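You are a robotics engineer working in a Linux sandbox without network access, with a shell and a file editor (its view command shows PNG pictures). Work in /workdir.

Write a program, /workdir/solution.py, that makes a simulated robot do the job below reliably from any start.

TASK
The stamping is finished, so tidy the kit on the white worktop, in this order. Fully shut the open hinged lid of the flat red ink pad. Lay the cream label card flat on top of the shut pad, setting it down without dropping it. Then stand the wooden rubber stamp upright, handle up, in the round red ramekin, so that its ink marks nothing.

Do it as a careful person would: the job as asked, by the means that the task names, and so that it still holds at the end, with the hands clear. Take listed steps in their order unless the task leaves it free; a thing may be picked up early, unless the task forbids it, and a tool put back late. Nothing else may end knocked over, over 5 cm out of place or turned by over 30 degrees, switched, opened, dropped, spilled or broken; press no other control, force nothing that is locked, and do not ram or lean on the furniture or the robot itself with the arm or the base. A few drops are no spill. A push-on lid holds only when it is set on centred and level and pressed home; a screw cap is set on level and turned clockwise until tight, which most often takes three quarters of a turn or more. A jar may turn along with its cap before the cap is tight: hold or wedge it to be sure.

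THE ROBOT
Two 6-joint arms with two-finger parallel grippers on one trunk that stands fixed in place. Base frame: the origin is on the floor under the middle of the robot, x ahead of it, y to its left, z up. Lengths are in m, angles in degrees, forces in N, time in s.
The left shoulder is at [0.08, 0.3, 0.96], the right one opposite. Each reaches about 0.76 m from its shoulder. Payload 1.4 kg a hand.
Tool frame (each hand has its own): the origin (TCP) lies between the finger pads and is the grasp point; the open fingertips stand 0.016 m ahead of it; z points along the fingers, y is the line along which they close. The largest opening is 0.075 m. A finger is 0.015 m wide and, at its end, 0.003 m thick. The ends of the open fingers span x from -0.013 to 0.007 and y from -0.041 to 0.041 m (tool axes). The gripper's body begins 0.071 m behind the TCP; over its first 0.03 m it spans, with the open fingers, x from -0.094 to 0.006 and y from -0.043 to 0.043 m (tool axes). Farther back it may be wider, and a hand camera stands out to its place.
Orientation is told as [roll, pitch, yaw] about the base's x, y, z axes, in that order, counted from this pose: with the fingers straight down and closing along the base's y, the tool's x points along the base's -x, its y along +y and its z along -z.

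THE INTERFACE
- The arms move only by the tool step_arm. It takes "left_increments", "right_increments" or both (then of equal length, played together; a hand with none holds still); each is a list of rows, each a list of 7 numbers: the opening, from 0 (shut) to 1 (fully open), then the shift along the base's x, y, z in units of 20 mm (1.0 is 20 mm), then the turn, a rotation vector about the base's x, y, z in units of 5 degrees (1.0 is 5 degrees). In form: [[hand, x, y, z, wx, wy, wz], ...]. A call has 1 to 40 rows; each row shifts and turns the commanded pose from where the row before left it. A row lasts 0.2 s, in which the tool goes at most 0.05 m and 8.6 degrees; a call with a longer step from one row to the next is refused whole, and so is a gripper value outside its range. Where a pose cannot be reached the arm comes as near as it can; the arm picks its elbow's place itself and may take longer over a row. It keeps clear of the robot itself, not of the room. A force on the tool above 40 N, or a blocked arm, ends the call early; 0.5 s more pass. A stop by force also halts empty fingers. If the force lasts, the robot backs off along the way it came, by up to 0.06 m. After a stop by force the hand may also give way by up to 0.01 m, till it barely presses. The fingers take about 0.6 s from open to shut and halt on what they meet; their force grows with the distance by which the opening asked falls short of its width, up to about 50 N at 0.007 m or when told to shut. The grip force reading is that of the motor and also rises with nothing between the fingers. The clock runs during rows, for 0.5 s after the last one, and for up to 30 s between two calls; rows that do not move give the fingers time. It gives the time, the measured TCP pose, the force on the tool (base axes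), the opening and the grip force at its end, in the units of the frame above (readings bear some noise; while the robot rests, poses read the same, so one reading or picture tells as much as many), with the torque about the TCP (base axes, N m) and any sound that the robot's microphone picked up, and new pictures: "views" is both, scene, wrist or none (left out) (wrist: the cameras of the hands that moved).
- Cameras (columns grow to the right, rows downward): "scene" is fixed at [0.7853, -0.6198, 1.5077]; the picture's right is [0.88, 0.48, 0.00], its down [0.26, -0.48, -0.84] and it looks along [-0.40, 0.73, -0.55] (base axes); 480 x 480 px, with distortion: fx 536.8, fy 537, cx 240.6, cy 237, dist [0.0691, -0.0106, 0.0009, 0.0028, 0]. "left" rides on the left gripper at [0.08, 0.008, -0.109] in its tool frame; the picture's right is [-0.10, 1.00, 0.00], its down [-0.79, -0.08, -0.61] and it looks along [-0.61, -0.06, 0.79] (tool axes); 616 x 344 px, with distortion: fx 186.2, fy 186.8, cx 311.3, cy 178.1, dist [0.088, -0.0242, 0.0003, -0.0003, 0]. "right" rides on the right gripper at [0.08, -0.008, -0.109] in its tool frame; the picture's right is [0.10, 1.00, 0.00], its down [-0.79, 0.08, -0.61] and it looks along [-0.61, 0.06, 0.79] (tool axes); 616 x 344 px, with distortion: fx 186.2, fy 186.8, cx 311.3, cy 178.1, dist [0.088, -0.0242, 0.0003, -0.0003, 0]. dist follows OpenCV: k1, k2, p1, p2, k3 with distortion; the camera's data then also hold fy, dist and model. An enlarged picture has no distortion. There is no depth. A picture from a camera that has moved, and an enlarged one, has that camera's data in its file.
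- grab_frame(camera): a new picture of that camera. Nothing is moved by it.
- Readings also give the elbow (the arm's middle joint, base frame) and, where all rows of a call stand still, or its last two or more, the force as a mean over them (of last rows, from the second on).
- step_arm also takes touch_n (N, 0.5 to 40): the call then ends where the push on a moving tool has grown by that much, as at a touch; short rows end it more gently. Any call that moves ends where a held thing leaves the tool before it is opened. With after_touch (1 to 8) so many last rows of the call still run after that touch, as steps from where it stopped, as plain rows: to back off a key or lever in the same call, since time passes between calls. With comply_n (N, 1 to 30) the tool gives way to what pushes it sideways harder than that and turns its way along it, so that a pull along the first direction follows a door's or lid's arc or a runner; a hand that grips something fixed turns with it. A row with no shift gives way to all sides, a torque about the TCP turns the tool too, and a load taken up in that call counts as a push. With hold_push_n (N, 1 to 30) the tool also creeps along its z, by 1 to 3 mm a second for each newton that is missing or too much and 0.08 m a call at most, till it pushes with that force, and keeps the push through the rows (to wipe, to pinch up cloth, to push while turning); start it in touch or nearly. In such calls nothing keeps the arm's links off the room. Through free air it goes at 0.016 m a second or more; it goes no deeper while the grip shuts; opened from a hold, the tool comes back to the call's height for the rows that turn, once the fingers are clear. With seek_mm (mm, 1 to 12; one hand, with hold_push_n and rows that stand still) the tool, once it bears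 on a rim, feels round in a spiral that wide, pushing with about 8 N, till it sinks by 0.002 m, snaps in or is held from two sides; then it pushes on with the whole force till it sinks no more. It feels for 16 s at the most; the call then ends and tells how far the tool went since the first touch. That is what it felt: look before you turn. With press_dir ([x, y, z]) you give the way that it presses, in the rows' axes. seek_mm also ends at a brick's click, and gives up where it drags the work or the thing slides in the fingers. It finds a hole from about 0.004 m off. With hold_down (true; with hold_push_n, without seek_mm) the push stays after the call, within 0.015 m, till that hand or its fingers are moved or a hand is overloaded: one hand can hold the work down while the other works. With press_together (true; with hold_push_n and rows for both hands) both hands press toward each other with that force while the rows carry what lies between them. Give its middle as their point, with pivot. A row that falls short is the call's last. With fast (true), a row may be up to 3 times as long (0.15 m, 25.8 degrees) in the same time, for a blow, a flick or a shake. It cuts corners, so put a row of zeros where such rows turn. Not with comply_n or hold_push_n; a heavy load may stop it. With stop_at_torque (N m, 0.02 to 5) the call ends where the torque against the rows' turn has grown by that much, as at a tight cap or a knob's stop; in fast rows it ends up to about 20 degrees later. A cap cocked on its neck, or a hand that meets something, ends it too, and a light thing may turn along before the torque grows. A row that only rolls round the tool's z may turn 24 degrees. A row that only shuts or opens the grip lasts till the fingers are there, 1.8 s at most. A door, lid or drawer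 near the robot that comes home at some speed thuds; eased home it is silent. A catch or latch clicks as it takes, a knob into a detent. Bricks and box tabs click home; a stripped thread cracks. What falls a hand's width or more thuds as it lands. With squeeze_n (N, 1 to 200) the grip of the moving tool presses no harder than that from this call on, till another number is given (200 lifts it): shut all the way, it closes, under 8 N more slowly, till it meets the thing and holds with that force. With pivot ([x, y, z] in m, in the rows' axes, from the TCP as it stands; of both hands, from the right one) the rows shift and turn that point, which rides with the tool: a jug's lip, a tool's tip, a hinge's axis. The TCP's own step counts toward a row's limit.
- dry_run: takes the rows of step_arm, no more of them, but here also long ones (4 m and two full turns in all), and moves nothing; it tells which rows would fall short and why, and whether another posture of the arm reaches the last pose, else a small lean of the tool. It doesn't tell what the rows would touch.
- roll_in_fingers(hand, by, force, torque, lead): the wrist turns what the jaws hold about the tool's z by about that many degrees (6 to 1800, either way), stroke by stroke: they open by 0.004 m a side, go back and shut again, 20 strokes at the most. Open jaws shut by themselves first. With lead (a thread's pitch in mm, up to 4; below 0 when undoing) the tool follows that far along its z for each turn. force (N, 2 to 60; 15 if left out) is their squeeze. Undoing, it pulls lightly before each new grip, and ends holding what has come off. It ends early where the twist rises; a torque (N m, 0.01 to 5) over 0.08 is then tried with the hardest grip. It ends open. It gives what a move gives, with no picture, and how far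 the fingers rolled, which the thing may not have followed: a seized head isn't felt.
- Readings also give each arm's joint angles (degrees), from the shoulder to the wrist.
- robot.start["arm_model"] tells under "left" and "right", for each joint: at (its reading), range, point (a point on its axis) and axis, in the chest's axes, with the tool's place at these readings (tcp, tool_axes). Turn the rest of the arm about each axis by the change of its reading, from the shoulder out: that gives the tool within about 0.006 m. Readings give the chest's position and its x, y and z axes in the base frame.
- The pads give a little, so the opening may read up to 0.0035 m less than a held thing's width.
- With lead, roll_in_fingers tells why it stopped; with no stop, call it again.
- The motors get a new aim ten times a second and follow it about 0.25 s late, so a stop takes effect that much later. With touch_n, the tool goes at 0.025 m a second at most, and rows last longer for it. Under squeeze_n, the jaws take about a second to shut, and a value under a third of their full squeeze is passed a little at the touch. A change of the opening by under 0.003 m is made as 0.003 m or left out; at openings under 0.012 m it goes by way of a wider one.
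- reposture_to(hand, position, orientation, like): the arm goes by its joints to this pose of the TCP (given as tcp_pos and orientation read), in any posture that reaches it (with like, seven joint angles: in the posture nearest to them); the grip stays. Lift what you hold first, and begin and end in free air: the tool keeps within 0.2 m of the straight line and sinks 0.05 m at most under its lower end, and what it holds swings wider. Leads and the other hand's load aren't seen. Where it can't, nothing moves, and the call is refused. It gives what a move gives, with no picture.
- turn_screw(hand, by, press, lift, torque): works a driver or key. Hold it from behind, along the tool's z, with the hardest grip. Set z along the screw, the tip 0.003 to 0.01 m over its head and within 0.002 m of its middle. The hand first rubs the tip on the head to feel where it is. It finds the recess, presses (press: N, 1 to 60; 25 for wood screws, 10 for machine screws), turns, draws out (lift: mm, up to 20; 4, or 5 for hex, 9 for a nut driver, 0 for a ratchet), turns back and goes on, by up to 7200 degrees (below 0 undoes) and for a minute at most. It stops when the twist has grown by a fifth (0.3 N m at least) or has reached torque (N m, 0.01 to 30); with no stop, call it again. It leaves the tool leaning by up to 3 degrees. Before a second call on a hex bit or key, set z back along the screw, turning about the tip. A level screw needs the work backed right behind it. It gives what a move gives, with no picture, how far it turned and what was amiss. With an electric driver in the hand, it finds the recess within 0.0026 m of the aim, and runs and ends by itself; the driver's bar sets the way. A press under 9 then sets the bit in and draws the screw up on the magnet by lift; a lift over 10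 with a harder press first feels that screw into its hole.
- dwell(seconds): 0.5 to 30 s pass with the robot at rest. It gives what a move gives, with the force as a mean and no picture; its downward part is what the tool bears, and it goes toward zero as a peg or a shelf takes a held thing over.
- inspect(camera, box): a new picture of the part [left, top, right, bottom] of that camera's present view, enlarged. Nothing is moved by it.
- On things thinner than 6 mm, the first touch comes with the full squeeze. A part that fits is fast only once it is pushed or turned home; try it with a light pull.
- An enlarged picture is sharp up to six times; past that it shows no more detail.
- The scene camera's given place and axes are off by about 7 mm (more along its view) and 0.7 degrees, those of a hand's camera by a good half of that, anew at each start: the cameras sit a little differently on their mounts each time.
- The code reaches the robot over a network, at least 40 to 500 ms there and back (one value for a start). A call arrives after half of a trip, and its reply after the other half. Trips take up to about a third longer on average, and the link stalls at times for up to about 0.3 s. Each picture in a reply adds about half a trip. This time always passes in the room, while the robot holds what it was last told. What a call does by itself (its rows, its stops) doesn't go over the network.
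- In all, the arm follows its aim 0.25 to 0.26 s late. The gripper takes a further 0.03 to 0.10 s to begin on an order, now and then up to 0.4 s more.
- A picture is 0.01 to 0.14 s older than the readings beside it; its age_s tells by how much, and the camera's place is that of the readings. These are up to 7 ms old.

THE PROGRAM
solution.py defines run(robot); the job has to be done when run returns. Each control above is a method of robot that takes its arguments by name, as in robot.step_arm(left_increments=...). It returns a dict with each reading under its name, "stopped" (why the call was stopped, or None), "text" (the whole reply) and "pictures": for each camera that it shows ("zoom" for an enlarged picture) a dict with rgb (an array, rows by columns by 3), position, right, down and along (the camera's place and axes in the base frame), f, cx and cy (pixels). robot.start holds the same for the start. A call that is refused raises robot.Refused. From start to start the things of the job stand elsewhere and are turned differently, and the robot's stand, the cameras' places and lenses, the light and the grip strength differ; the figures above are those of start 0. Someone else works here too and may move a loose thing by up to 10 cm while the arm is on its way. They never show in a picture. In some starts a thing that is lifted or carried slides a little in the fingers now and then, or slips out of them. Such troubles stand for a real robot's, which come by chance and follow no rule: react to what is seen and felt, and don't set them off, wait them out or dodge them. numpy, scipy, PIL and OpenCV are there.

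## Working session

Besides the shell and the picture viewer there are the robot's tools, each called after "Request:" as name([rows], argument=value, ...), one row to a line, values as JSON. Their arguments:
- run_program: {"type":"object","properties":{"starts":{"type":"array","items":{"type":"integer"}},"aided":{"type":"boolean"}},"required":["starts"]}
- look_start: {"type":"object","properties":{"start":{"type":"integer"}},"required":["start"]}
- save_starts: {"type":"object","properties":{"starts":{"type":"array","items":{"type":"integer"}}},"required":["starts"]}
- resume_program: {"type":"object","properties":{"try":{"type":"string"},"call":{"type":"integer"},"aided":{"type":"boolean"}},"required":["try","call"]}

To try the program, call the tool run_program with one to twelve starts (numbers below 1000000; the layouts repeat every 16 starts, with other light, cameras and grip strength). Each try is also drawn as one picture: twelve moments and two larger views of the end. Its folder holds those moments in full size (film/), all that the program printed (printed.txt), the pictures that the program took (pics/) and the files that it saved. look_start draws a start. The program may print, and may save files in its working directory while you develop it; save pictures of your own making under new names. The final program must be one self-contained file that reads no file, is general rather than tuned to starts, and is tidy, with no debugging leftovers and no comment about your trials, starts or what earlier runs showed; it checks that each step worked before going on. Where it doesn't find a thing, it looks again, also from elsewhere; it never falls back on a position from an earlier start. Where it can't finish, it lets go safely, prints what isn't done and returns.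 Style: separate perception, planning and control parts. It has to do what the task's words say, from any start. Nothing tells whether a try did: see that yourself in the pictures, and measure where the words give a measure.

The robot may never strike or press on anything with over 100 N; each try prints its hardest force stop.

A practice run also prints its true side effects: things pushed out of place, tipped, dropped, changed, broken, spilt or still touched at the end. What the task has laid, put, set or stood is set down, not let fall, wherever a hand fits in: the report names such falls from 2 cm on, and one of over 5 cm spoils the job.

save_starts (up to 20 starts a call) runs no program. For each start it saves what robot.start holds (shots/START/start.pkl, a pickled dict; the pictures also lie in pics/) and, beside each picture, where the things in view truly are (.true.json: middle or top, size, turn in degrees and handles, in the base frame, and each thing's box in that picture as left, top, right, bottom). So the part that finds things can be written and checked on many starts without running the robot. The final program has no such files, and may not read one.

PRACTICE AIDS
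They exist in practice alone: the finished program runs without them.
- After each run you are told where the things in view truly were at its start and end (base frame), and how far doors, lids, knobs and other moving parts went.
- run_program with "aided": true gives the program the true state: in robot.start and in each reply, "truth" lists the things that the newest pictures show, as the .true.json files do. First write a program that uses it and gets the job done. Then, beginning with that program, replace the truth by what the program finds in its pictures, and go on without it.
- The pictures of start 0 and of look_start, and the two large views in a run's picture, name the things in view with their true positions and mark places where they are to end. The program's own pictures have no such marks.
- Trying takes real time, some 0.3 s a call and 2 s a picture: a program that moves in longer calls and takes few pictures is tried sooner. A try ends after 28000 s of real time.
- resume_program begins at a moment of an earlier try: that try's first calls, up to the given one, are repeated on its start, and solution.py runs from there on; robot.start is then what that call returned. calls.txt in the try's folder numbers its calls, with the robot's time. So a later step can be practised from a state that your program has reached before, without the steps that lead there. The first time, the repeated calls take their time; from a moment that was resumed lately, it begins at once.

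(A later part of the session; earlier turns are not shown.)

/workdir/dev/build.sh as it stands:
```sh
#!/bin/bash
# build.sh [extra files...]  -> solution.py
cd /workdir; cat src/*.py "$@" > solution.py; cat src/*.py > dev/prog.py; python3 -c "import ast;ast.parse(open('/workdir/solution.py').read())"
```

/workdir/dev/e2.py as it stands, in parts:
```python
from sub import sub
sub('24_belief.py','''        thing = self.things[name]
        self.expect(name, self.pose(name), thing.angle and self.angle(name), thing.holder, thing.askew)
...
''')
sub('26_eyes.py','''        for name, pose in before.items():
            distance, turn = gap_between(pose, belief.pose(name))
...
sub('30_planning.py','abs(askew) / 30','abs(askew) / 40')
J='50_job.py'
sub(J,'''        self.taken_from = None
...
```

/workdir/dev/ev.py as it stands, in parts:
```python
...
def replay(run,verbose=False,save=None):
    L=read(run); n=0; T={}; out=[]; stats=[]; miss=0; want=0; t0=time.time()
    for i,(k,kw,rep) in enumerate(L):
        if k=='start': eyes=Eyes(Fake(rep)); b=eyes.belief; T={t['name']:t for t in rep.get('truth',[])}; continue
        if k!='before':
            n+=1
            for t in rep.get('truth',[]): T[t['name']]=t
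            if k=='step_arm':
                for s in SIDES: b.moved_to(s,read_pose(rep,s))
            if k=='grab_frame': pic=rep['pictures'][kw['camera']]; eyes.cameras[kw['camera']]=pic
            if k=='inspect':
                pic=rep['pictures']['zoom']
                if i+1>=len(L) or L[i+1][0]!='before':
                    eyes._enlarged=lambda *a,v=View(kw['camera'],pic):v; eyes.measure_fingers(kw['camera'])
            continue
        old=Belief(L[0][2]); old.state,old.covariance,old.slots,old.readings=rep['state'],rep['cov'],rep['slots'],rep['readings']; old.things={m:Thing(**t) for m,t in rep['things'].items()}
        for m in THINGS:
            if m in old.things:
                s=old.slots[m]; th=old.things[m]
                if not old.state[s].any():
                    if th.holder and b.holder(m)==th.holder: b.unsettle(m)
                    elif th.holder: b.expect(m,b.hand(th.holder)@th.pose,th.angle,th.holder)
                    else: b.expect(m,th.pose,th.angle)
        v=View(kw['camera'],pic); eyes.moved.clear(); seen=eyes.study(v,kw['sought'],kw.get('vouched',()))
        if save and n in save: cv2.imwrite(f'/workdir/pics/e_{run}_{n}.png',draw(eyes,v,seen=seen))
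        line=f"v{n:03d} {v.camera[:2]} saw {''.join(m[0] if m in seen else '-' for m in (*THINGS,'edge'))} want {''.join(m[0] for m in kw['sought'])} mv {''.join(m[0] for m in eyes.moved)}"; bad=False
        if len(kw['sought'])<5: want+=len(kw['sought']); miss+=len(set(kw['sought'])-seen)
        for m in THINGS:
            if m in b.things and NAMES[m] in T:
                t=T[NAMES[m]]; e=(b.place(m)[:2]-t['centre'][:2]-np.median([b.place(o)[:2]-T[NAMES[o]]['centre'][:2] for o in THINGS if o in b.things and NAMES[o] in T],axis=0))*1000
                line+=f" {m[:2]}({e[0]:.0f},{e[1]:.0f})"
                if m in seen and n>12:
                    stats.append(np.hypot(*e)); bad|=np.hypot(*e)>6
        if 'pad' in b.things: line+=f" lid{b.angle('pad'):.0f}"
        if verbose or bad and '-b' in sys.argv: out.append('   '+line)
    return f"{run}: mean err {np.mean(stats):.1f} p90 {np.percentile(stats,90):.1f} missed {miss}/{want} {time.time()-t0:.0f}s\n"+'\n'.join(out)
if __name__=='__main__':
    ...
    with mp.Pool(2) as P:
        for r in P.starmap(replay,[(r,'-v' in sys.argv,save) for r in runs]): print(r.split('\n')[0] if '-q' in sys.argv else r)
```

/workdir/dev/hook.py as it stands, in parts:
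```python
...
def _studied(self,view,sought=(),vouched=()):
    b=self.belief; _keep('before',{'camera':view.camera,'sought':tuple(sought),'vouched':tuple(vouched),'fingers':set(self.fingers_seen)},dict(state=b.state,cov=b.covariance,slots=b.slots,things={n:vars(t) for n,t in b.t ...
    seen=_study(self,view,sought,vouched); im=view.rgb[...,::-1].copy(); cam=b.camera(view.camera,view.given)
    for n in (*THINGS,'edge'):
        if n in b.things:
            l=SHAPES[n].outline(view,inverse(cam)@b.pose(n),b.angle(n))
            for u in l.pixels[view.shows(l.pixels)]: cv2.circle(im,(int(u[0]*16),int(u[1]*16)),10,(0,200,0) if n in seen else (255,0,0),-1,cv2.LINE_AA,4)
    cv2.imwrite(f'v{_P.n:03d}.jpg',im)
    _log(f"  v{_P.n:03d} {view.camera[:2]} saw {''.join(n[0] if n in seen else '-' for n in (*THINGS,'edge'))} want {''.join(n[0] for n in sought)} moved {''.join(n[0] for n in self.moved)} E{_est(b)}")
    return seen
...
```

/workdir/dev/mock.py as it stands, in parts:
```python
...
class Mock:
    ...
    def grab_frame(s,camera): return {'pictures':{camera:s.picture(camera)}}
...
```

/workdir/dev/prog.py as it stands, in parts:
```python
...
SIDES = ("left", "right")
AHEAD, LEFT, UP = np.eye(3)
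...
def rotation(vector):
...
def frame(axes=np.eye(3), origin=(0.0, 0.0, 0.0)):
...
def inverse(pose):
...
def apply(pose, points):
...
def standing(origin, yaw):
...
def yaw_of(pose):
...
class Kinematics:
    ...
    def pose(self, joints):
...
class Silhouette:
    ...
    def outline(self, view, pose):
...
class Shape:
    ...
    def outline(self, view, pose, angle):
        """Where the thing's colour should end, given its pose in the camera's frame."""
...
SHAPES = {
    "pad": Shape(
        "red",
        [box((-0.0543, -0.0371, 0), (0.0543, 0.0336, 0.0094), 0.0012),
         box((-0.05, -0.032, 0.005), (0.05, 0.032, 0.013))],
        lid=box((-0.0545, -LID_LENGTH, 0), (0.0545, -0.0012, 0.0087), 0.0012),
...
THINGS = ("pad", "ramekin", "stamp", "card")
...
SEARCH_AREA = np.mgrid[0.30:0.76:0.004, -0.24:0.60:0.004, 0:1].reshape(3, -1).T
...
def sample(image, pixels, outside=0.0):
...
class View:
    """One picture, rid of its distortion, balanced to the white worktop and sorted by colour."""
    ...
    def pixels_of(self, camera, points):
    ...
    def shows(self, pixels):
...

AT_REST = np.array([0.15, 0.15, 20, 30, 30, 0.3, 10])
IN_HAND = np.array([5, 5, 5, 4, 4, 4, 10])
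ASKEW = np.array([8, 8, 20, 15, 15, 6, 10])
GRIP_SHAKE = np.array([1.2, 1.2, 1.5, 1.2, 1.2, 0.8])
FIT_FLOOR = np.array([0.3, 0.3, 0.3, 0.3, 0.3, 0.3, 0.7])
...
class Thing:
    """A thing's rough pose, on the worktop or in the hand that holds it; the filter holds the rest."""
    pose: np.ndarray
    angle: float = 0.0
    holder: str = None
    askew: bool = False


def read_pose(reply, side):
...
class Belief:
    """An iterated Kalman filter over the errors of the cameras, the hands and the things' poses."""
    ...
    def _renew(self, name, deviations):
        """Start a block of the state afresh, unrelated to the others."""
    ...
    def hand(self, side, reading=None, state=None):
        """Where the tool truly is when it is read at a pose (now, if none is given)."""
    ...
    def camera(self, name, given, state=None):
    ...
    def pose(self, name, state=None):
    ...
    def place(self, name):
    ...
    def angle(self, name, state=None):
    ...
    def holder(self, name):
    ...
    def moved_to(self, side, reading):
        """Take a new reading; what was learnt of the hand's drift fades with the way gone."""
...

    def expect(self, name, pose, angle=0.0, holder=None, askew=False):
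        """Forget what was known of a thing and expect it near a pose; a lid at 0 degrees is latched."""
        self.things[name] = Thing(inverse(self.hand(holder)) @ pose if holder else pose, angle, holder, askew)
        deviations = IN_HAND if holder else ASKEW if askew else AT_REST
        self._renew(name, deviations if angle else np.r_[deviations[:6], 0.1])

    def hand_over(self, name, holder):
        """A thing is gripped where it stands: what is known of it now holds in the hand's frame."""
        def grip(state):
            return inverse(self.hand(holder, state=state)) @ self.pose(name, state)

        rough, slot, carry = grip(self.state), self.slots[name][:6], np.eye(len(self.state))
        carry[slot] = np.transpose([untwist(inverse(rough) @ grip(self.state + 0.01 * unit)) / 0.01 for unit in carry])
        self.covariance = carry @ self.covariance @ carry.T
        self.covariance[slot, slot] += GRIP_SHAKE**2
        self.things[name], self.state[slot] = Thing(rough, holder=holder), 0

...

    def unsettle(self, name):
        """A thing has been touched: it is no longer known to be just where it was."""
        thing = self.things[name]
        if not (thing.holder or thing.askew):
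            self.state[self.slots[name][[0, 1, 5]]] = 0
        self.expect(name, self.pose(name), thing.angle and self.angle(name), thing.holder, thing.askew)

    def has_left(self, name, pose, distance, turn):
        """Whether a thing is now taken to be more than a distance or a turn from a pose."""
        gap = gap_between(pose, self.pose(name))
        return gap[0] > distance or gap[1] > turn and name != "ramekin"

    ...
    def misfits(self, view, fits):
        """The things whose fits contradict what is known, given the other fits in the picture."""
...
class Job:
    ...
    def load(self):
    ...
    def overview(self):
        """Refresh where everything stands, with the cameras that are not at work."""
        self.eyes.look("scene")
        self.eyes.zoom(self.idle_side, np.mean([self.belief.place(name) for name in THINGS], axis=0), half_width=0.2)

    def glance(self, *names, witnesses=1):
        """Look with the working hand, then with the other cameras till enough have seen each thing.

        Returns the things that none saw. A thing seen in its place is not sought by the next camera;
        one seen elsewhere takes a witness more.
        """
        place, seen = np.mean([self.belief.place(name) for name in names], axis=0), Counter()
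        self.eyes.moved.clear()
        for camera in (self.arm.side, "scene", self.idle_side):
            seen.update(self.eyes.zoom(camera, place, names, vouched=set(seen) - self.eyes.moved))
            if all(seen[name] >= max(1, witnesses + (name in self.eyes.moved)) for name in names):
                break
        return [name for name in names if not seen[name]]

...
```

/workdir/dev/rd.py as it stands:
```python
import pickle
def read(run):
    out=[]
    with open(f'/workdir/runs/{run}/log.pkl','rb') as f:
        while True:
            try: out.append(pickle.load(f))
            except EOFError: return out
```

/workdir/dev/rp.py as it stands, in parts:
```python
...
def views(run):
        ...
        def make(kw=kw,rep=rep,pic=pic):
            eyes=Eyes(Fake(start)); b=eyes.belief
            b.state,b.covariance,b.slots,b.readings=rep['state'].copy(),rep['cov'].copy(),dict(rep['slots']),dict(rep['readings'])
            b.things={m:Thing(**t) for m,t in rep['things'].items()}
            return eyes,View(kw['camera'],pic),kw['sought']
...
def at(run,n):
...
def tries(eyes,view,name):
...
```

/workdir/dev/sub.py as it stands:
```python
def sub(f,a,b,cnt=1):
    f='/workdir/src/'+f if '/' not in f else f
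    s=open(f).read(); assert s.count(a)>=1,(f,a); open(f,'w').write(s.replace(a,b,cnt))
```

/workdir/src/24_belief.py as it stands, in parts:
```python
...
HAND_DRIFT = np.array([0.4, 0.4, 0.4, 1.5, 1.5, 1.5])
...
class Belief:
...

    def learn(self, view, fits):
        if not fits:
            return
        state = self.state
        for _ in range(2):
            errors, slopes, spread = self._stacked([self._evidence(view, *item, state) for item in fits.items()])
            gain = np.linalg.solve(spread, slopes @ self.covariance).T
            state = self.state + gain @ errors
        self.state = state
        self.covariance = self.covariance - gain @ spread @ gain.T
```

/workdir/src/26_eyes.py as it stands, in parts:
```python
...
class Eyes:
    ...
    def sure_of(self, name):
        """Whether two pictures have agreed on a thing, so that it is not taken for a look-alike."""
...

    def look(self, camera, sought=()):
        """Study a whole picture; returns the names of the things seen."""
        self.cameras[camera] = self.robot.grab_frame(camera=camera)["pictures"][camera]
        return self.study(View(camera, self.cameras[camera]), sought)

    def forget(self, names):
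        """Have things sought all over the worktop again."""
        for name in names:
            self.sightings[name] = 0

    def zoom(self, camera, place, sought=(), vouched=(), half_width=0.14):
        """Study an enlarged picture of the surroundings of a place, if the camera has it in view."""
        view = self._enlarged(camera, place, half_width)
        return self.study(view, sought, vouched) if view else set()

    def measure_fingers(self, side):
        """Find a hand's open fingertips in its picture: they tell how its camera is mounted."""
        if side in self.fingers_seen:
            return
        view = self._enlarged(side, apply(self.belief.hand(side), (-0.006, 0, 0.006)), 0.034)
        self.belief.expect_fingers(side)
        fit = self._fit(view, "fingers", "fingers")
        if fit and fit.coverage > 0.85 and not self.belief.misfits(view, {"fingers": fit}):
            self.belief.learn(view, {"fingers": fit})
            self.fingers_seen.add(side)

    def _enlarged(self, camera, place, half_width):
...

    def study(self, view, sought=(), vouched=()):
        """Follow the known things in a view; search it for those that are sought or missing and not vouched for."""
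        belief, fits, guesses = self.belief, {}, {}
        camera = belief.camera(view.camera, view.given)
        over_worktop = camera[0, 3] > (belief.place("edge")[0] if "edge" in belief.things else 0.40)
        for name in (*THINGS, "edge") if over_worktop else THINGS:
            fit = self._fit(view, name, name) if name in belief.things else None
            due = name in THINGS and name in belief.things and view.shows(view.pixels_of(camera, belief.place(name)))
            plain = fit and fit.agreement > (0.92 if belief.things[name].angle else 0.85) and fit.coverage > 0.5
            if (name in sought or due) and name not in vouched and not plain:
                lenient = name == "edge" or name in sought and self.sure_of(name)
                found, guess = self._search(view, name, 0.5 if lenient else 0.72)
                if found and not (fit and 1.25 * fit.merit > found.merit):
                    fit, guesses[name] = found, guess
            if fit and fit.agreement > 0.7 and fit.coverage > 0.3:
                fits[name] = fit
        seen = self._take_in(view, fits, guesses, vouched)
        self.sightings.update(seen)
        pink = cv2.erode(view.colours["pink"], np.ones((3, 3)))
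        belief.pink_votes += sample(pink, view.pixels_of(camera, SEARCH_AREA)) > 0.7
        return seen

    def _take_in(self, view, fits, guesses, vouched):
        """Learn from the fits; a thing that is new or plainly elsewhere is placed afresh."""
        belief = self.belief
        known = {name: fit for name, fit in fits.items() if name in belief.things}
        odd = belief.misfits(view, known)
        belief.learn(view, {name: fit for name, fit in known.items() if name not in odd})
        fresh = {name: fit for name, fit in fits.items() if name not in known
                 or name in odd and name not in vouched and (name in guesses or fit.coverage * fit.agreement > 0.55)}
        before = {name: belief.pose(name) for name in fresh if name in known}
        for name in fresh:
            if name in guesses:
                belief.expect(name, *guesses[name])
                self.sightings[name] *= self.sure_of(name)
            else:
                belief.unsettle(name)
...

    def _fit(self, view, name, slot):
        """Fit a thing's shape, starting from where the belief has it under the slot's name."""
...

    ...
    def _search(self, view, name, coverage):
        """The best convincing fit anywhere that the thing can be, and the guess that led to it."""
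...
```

```bash
cd /workdir/dev; A=../runs/018_start200; B=../runs/018_start201; python3 - <<'E'
import cv2,numpy as np
def crop(f,k=2):
    im=cv2.imread(f); g=((im[...,1].astype(int)-im[...,0]>90)&(im[...,1].astype(int)-im[...,2]>90)); ys,xs=np.nonzero(g)
    return im
A='/workdir/runs/018_start200/';B='/workdir/runs/018_start201/'
ims=[cv2.imread(f) for f in (A+'v101.jpg',A+'v108.jpg',B+'v133.jpg',B+'v142.jpg')]
ims=[cv2.resize(i[40:304,110:500],None,fx=1.8,fy=1.8,interpolation=cv2.INTER_CUBIC) for i in ims]
cv2.imwrite('/workdir/pics/s.png',np.vstack([np.hstack(ims[:2]),np.hstack(ims[2:])]))
E
```

```text
(no output)
```

View /workdir/pics/s.png

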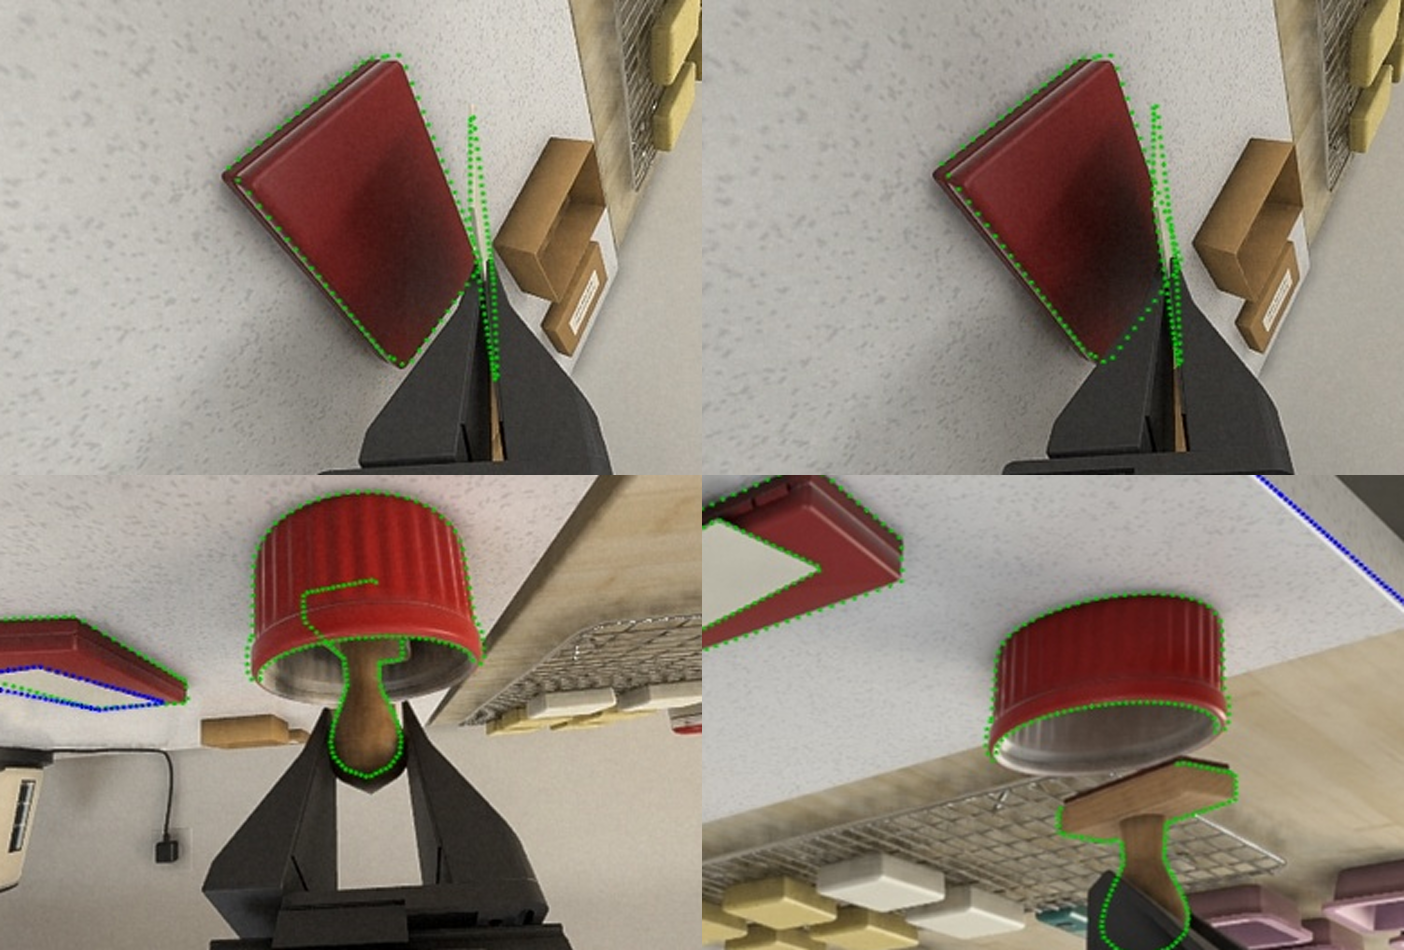

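```bash
cd /workdir/dev; export OMP_NUM_THREADS=1; python3 - <<'E'
from rp import *
eyes,v,s=at('018_start200',98); eyes.sightings.update(THINGS*2)
f=eyes._fit(v,'pad','pad'); b=eyes.belief; cam=b.camera(v.camera,v.given); print((cam@f.pose)[:3,3],f.agreement,f.coverage,f.merit,b.misfits(v,{'pad':f}),b.place('pad')); tries(eyes,v,'pad')
c=lambda m:cv2.resize(m[55:265,215:400],None,fx=2.4,fy=2.4,interpolation=cv2.INTER_NEAREST)
im=v.rgb[...,::-1].copy(); l=SHAPES['pad'].outline(v,inverse(cam)@b.pose('pad'),0)
for u in l.pixels: cv2.circle(im,(int(u[0]),int(u[1])),0,(0,255,0),-1)
m=np.dstack([v.colours['cream'],v.colours['dark'],v.colours['red']])*255
ch=(v.chroma[...,0]*600).clip(0,255).astype(np.uint8)
cv2.imwrite('/workdir/pics/s.png',np.hstack([c(im),c(m.astype(np.uint8)),c(np.dstack([ch]*3))]))
E
```

```text
[ 5.89134110e-01  3.49180459e-01 -3.76889600e-04] 0.953125 0.8970588235294118 55.415283203125 ['pad'] [ 5.87592308e-01  3.41672817e-01 -1.48870342e-04]
  guess [588. 344.   0.] y-12 a0 -> [589. 349.  -1.] y-13 t2 a1 agr 0.95 cov 0.93 merit 57 misfit []
  guess [556. 352.   0.] y-12 a0 -> [594. 349.  -1.] y-13 t1 a-2 agr 0.74 cov 0.72 merit 27 misfit []
  guess [644. 332.   0.] y-12 a0 -> [629. 342.  -3.] y-12 t1 a-1 agr 0.54 cov 0.42 merit 8 misfit []
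```

View /workdir/pics/s.png

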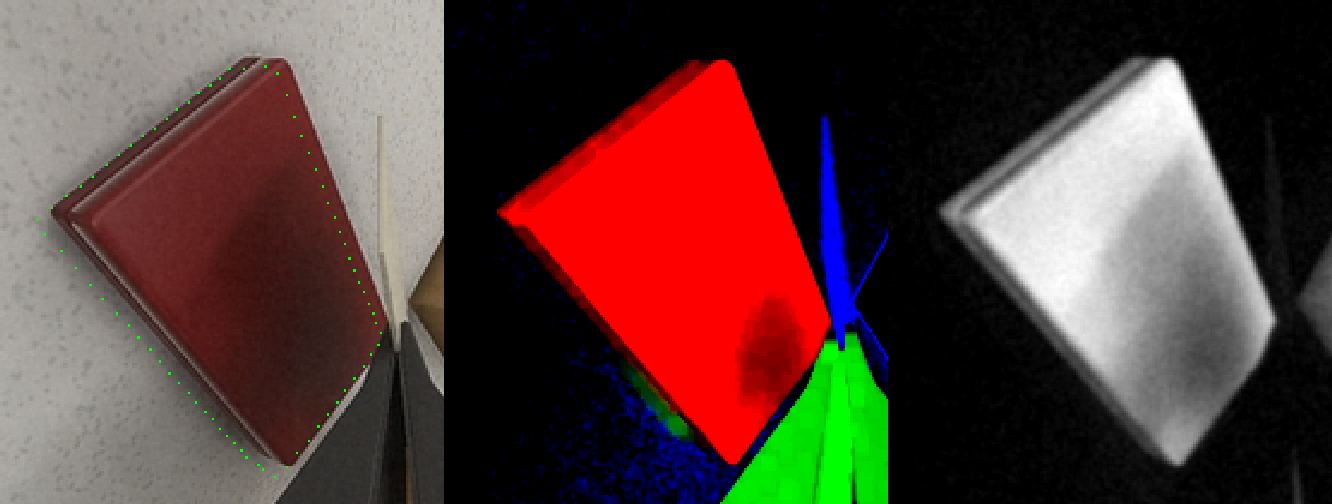

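```bash
cd /workdir/dev; export OMP_NUM_THREADS=1 OPENBLAS_NUM_THREADS=1; python3 - <<'E'
from sub import sub
f='/workdir/dev/ev.py'
sub(f,"stats=[]; miss=0;","stats=[]; held=[]; false=0; lastT={}; miss=0;")
sub(f,"""                    elif th.holder: b.expect(m,b.hand(th.holder)@th.pose,th.angle,th.holder)""","""                    elif th.holder and m=='stamp': b.hand_over(m,th.holder)
                    elif th.holder: b.expect(m,b.hand(th.holder)@th.pose,th.angle,th.holder)""")
sub(f,"""                if not old.state[s].any():""","""                if not old.state[s].any() or th.holder!=b.holder(m):""")
sub(f,"""                if m in seen and n>12:""","""                if m in eyes.moved and n>14 and m in lastT and np.linalg.norm(np.subtract(t['centre'],lastT[m]))<.004: false+=1; bad=True
                if m in seen: lastT[m]=t['centre']
                if b.holder(m): held.append(np.hypot(*(e-(b.pose(m)[:2,2]*-39 if m=='stamp' else 0))))
                if m in seen and n>12:""")
sub(f,"missed {miss}/{want}","held {np.mean(held):.1f}/{np.max(held):.0f} false {false} missed {miss}/{want}")
sub(f,"""        for r in P.starmap(replay,[(r,'-v' in sys.argv,save) for r in runs]): print(r.split('\\n')[0] if '-q' in sys.argv else r)""","""        R=P.starmap(replay,[(r,'-v' in sys.argv,save) for r in runs])
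        import re
        if '-t' not in sys.argv:
            for r in R: print(r.split('\\n')[0] if '-q' in sys.argv else r)
        X=np.array([[float(x) for x in re.findall(r'[0-9.]+',r.split('\\n')[0].split(':')[1].replace('p90',''))] for r in R])
        print('ALL err %.2f p90 %.2f held %.2f max %.1f false %.1f missed %.1f/%.0f'%tuple(X.mean(0)[:7]))""")
E
mkdir -p ../runs_old; mv ../runs/018_start204 ../runs/x018_start204; mv ../runs/014_start107 ../runs/x014_start107; timeout 560 python3 ev.py 018 014 -t
```

```text
ALL err 1.06 p90 2.02 held 102.19 max 155.1 false 1.5 missed 10.9/58
```

```bash
cd /workdir/dev; export OMP_NUM_THREADS=1 OPENBLAS_NUM_THREADS=1; python3 - <<'E'
from sub import sub
sub('24_belief.py','''    def learn(self, view, fits):''','''    def true_misfits(self, view, fits):
        """The misfits that remain when the camera's hand is allowed to be unusually far from its reading."""
        odd, usual = self.misfits(view, fits), self.covariance.copy()
        if odd and view.camera in SIDES:
            slot = self.slots[view.camera + " drift"]
            self.covariance[slot, slot] += (2.5 * HAND_DRIFT) ** 2
            remaining = self.misfits(view, fits)
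            if len(remaining) < len(odd):
                return remaining
            self.covariance = usual
        return odd

    def learn(self, view, fits):''')
sub('26_eyes.py','odd = belief.misfits(view, known)','odd = belief.true_misfits(view, known)')
E
./build.sh dev/hook.py; timeout 560 python3 ev.py 018 014 -t
```

```text
ALL err 1.12 p90 1.99 held 102.32 max 155.1 false 1.4 missed 10.8/58
```

```bash
cd /workdir/dev; export OMP_NUM_THREADS=1 OPENBLAS_NUM_THREADS=1; python3 - <<'E'
from sub import sub
f='/workdir/dev/ev.py'
sub(f,"""                    elif th.holder and m=='stamp': b.hand_over(m,th.holder)\n""","")
sub(f,"""if th.holder and b.holder(m)==th.holder: b.unsettle(m)""","""if th.holder and b.holder(m)==th.holder: m=='card' and b.unsettle(m)""")
sub(f,"""                for s in SIDES: b.moved_to(s,read_pose(rep,s))
""","""                for s in SIDES: b.moved_to(s,read_pose(rep,s))
                if kw.get('squeeze_n')==30: b.hand_over('stamp','left' if 'left_increments' in kw else 'right')
""")
sub(f,"spec_dummy","",0) if 0 else None
E
sed -i 's/odd = belief.true_misfits(view, known)/odd = belief.misfits(view, known)/' prog.py; timeout 280 python3 ev.py 018 014 -t; ./build.sh dev/hook.py;  timeout 280 python3 ev.py 018 014 -t
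```

```text
ALL err 1.04 p90 1.93 held 2.08 max 5.8 false 1.7 missed 4.6/58
ALL err 1.11 p90 1.92 held 2.36 max 6.4 false 1.6 missed 4.3/58
```

```bash
cd /workdir/dev; export OMP_NUM_THREADS=1 OPENBLAS_NUM_THREADS=1; timeout 280 python3 ev.py 018 014 -b | grep -v "mv  pa" | sed -E 's/ lid.*//; s/mean err //; s/_start/\//; s/ +/ /g' | cut -c1-100
```

```text
014/100: 0.9 p90 1.6 held 0.9/2 false 0 missed 13/92 22s

014/101: 0.9 p90 1.7 held 1.5/9 false 2 missed 0/48 15s
 v072 le saw p-sc- want c mv p pa(3,2) ra(-0,0) st(0,-0) ca(-0,-0)
 v097 ri saw prsc- want sr mv c pa(1,0) ra(0,0) st(-0,-0) ca(-0,-0)
014/102: 1.7 p90 3.9 held 5.0/6 false 4 missed 10/70 28s
 v037 le saw pr-c- want p mv p pa(-7,-0) ra(2,-1) st(2,0) ca(-2,1)
 v046 le saw pr-c- want p mv p pa(-6,0) ra(2,-1) st(2,-0) ca(-2,1)
 v059 ri saw prsc- want c mv p pa(4,-1) ra(-0,-0) st(0,0) ca(-4,2)
 v065 sc saw prsc- want mv p pa(-1,0) ra(1,-0) st(1,-0) ca(-2,3)
014/103: 0.9 p90 1.9 held 1.7/4 false 2 missed 9/82 20s
 v124 ri saw -rsc- want sr mv s pa(1,2) ra(0,-1) st(-4,-7) ca(-0,1)
 v139 sc saw -rs-- want sr mv s pa(1,1) ra(-0,-2) st(0,-0) ca(-1,0)
014/109: 0.8 p90 1.1 held 4.6/17 false 0 missed 3/50 22s
 v123 le saw -rs-- want sr mv s pa(0,1) ra(-1,-1) st(17,0) ca(-0,-0)
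014/110: 0.9 p90 1.5 held 1.8/4 false 2 missed 0/50 17s
 v081 ri saw pr-c- want c mv c pa(0,0) ra(-1,-0) st(-0,0) ca(1,-1)
 v105 le saw prsc- want r mv c pa(0,0) ra(-0,-1) st(-1,0) ca(0,-0)
014/112: 1.2 p90 2.0 held 5.9/12 false 1 missed 6/54 21s
 v081 sc saw ---c- want cp mv c pa(4,2) ra(-0,-0) st(0,-0) ca(-0,0)
 v114 le saw prsc- want sr mv s pa(0,1) ra(-2,-1) st(13,-3) ca(-0,1)
014/3: 1.0 p90 2.2 held 2.3/7 false 3 missed 4/53 20s
 v056 ri saw prsc- want c mv r pa(1,0) ra(3,4) st(-1,-0) ca(-3,-2)
 v071 sc saw prsc- want mv p pa(-0,-1) ra(0,0) st(1,1) ca(-2,-0)
 v082 sc saw p--c- want c mv p pa(-1,-0) ra(1,-0) st(2,0) ca(-3,2)
014/9: 1.2 p90 2.1 held 1.3/5 false 1 missed 4/51 20s
 v105 ri saw prsc- want sr mv c pa(-1,1) ra(1,0) st(1,-0) ca(-2,-0)
018/107: 1.5 p90 2.4 held 1.7/5 false 2 missed 0/48 15s
 v043 ri saw -r-c- want c mv r pa(1,-0) ra(7,15) st(-1,0) ca(-1,-1)
 v054 ri saw prsc- want c mv r pa(-0,-0) ra(8,13) st(-2,0) ca(0,-2)
018/200: 1.2 p90 2.1 held 2.2/8 false 1 missed 2/59 16s
 v066 le saw p--c- want c mv p pa(12,3) ra(-1,-0) st(-1,-1) ca(1,0)
018/201: 1.0 p90 1.6 held 4.9/16 false 0 missed 9/73 29s
 v133 le saw prsc- want sr mv s pa(-1,-0) ra(0,-0) st(15,0) ca(-0,1)
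 v142 ri saw prsc- want sr mv s pa(-1,-1) ra(0,-1) st(4,5) ca(-0,1)
018/202: 0.7 p90 1.3 held 1.1/2 false 1 missed 2/50 17s
 v096 le saw prsc- want r mv c pa(-0,-0) ra(0,-0) st(1,0) ca(-2,3)
018/203: 1.4 p90 2.3 held 2.1/5 false 3 missed 2/49 16s
 v042 ri saw -rsc- want c mv r pa(0,-0) ra(1,9) st(-3,-0) ca(-0,0)
 v051 ri saw prsc- want c mv r pa(-1,-0) ra(6,13) st(-3,0) ca(1,-0)
 v083 ri saw p-sce want p mv p pa(3,2) ra(0,1) st(-1,-1) ca(-0,-5)
018/205: 0.9 p90 1.8 held 1.3/4 false 2 missed 3/50 21s
 v044 sc saw prsce want mv c pa(-1,-1) ra(1,-0) st(0,0) ca(-0,0)
 v073 ri saw pr--- want c mv p pa(5,1) ra(0,-1) st(-0,0) ca(-0,-0)
018/206: 1.0 p90 1.6 held 1.6/3 false 2 missed 3/52 21s
 v047 ri saw prsc- want mv p pa(0,1) ra(-1,0) st(-0,-0) ca(1,-0)
 v116 le saw prsc- want r mv c pa(1,0) ra(-1,-1) st(-2,-0) ca(1,1)
018/207: 0.8 p90 1.5 held 1.1/2 false 0 missed 7/58 21s

018/9: 1.9 p90 2.0 held 1.4/5 false 3 missed 0/56 23s
 v112 sc saw p--c- want c mv p pa(-1,-2) ra(1,-0) st(0,0) ca(-0,0)
 v134 le saw -rsc- want s mv c pa(-1,-1) ra(0,-0) st(-0,0) ca(163,59)
 v141 le saw prsc- want r mv c pa(-1,0) ra(1,-0) st(-1,-0) ca(1,2)
ALL err 1.11 p90 1.92 held 2.36 max 6.4 false 1.6 missed 4.3/58
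```

```bash
cd /workdir/dev; export OMP_NUM_THREADS=1 OPENBLAS_NUM_THREADS=1; python3 - <<'E'
from sub import sub
s=open('/workdir/src/26_eyes.py').read()
a=s.index('    def look(self'); b=s.index('    def measure_fingers')
s=s[:a]+'''    def forget(self, names):
        """Have things sought all over the worktop again."""
        for name in names:
            self.sightings[name] = 0

    def look(self, camera, sought=(), doubted=()):
        """Study a whole picture; returns the names of the things seen."""
        self.cameras[camera] = self.robot.grab_frame(camera=camera)["pictures"][camera]
        return self.study(View(camera, self.cameras[camera]), sought, doubted)

    def zoom(self, camera, place, sought=(), doubted=(), half_width=0.14):
        """Study an enlarged picture of the surroundings of a place, if the camera has it in view."""
        view = self._enlarged(camera, place, half_width)
        return self.study(view, sought, doubted) if view else set()

'''+s[b:]
a=s.index('    def study(self'); b=s.index('    def _fit(self')
s=s[:a]+'''    def study(self, view, sought=(), doubted=()):
        """Follow the known things in a view.

        Only a thing that is sought, or doubted and due to show, is searched for and may be placed afresh.
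        """
        belief, fits, guesses = self.belief, {}, {}
        camera = belief.camera(view.camera, view.given)
        wanted = {*sought, *(name for name in doubted if view.shows(view.pixels_of(camera, belief.place(name))))}
        over_worktop = camera[0, 3] > (belief.place("edge")[0] if "edge" in belief.things else 0.40)
        for name in (*THINGS, "edge") if over_worktop else THINGS:
            fit = self._fit(view, name, name) if name in belief.things else None
            plain = fit and fit.agreement > (0.92 if belief.things[name].angle else 0.85) and fit.coverage > 0.5
            if name in wanted and not plain:
                lenient = name == "edge" or name in sought and self.sure_of(name)
                found, guess = self._search(view, name, 0.5 if lenient else 0.72)
                if found and not (fit and 1.25 * fit.merit > found.merit):
                    fit, guesses[name] = found, guess
            if fit and fit.agreement > 0.7 and fit.coverage > 0.3:
                fits[name] = fit
        seen = self._take_in(view, fits, guesses, wanted)
        self.sightings.update(seen)
        pink = cv2.erode(view.colours["pink"], np.ones((3, 3)))
        belief.pink_votes += sample(pink, view.pixels_of(camera, SEARCH_AREA)) > 0.7
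        return seen

    def _take_in(self, view, fits, guesses, wanted):
        """Learn from the fits; a wanted thing that is new or plainly elsewhere is placed afresh."""
        belief = self.belief
        known = {name: fit for name, fit in fits.items() if name in belief.things}
        odd = belief.true_misfits(view, known)
        belief.learn(view, {name: fit for name, fit in known.items() if name not in odd})
        fresh = {name: fit for name, fit in fits.items() if name not in known
                 or name in odd and name in wanted and (name in guesses or fit.coverage * fit.agreement > 0.55)}
'''+s[s.index('        before = {name: belief.pose(name) for name in fresh'):]
open('/workdir/src/26_eyes.py','w').write(s)
sub('50_job.py','''        self.eyes.look("scene")
        self.eyes.zoom(self.idle_side, np.mean([self.belief.place(name) for name in THINGS], axis=0), half_width=0.2)
''','''        middle = np.mean([self.belief.place(name) for name in THINGS], axis=0)
        self.eyes.look("scene", doubted=THINGS)
        self.eyes.zoom(self.idle_side, middle, doubted=THINGS, half_width=0.2)
''')
sub('50_job.py','''            seen.update(self.eyes.zoom(camera, place, names, vouched=set(seen) - self.eyes.moved))
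''','''            seen.update(self.eyes.zoom(camera, place, [n for n in names if not seen[n] or n in self.eyes.moved]))
''')
f='/workdir/dev/hook.py'
sub(f,'vouched=()','doubted=()'); sub(f,"'vouched':tuple(vouched)","'doubted':tuple(doubted)"); sub(f,'sought,vouched)','sought,doubted)')
sub('/workdir/dev/ev.py',"seen=eyes.study(v,kw['sought'],kw.get('vouched',()))","seen=eyes.study(v,[m for m in kw['sought'] if m not in kw.get('vouched',())],kw.get('doubted',() if kw['sought'] else THINGS))")

# priors in the right frame
s=open('/workdir/src/24_belief.py').read()
a=s.index('    def expect(self'); b=s.index('    def hand_over')
s=s[:a]+'''    def expect(self, name, pose, angle=0.0, holder=None):
        """Forget what was known of a thing and expect it near a pose; a lid at 0 degrees is latched.

        A held thing can turn about the grip point, and one at rest about the vertical.
        """
        if holder:
            pose = inverse(self.hand(holder)) @ pose
            ways = np.eye(6)
            ways[3:, :3] = np.cross(np.radians(1000 * inverse(pose)[:3, 3]), np.eye(3)).T
        else:
            ways = block_diag(pose[:3, :3].T, pose[:3, :3].T)
        self.things[name] = Thing(pose, angle, holder)
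        self._renew(name, np.r_[IN_HAND if holder else AT_REST, LID_PLAY if angle else 0.1])
        block = np.ix_(self.slots[name][:6], self.slots[name][:6])
        self.covariance[block] = ways @ self.covariance[block] @ ways.T

'''+s[b:]
a=s.index('    def unsettle(self'); b=s.index('    def has_left')
s=s[:a]+'''    def unsettle(self, name):
        """A thing has been touched: it is no longer known to be just where it was."""
        thing, pose = self.things[name], self.pose(name)
        if not thing.holder:
            turn = yaw_of(pose @ inverse(thing.pose))
            pose = frame(rotation(UP * turn) @ thing.pose[:3, :3], (*pose[:2, 3], thing.pose[2, 3]))
        self.expect(name, pose, thing.angle and self.angle(name), thing.holder)

'''+s[b:]
s=s.replace('''AT_REST = np.array([0.15, 0.15, 20, 30, 30, 0.3, 10])
IN_HAND = np.array([5, 5, 5, 4, 4, 4, 10])
ASKEW = np.array([8, 8, 20, 15, 15, 6, 10])
''','''AT_REST = np.array([0.15, 0.15, 20, 30, 30, 0.3])
IN_HAND = np.array([5, 5, 5, 3, 3, 3])
LID_PLAY = 10
''').replace('    askew: bool = False\n','')
open('/workdir/src/24_belief.py','w').write(s)
sub('/workdir/dev/ev.py',"old.things={m:Thing(**t) for m,t in rep['things'].items()}","old.things={m:Thing(t['pose'],t['angle'],t['holder']) for m,t in rep['things'].items()}")
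sub('/workdir/dev/rp.py',"b.things={m:Thing(**t) for m,t in rep['things'].items()}","b.things={m:Thing(t['pose'],t['angle'],t['holder']) for m,t in rep['things'].items()}")
E
./build.sh dev/hook.py; python3 - <<'E'
from prog import *
import pickle
b=Belief(pickle.load(open('/workdir/shots/0/start.pkl','rb')))
h=b.hand('left'); st=standing(h[:3,3]-UP*.061,30); b.expect('stamp',st,holder='left'); sl=b.slots['stamp']
X=np.random.multivariate_normal(np.zeros(7),b.covariance[np.ix_(sl,sl)],300)
P=[]
for x in X:
    s=b.state.copy(); s[sl]=x; p=b.pose('stamp',s); P.append(np.r_[apply(p,UP*.061),p[:3,3]])
print((np.std(P,0)*1000).round(1))
E
sed -i 's/odd = belief.true_misfits(view, known)/odd = belief.misfits(view, known)/' prog.py; timeout 280 python3 ev.py 018 014 -t; ./build.sh dev/hook.py;  timeout 280 python3 ev.py 018 014 -t
```

```text
[3.1 2.9 3.1 6.2 5.8 3.1]
ALL err 0.99 p90 1.89 held 1.89 max 5.2 false 1.1 missed 4.3/58
ALL err 1.04 p90 1.92 held 2.07 max 5.4 false 0.9 missed 4.3/58
```

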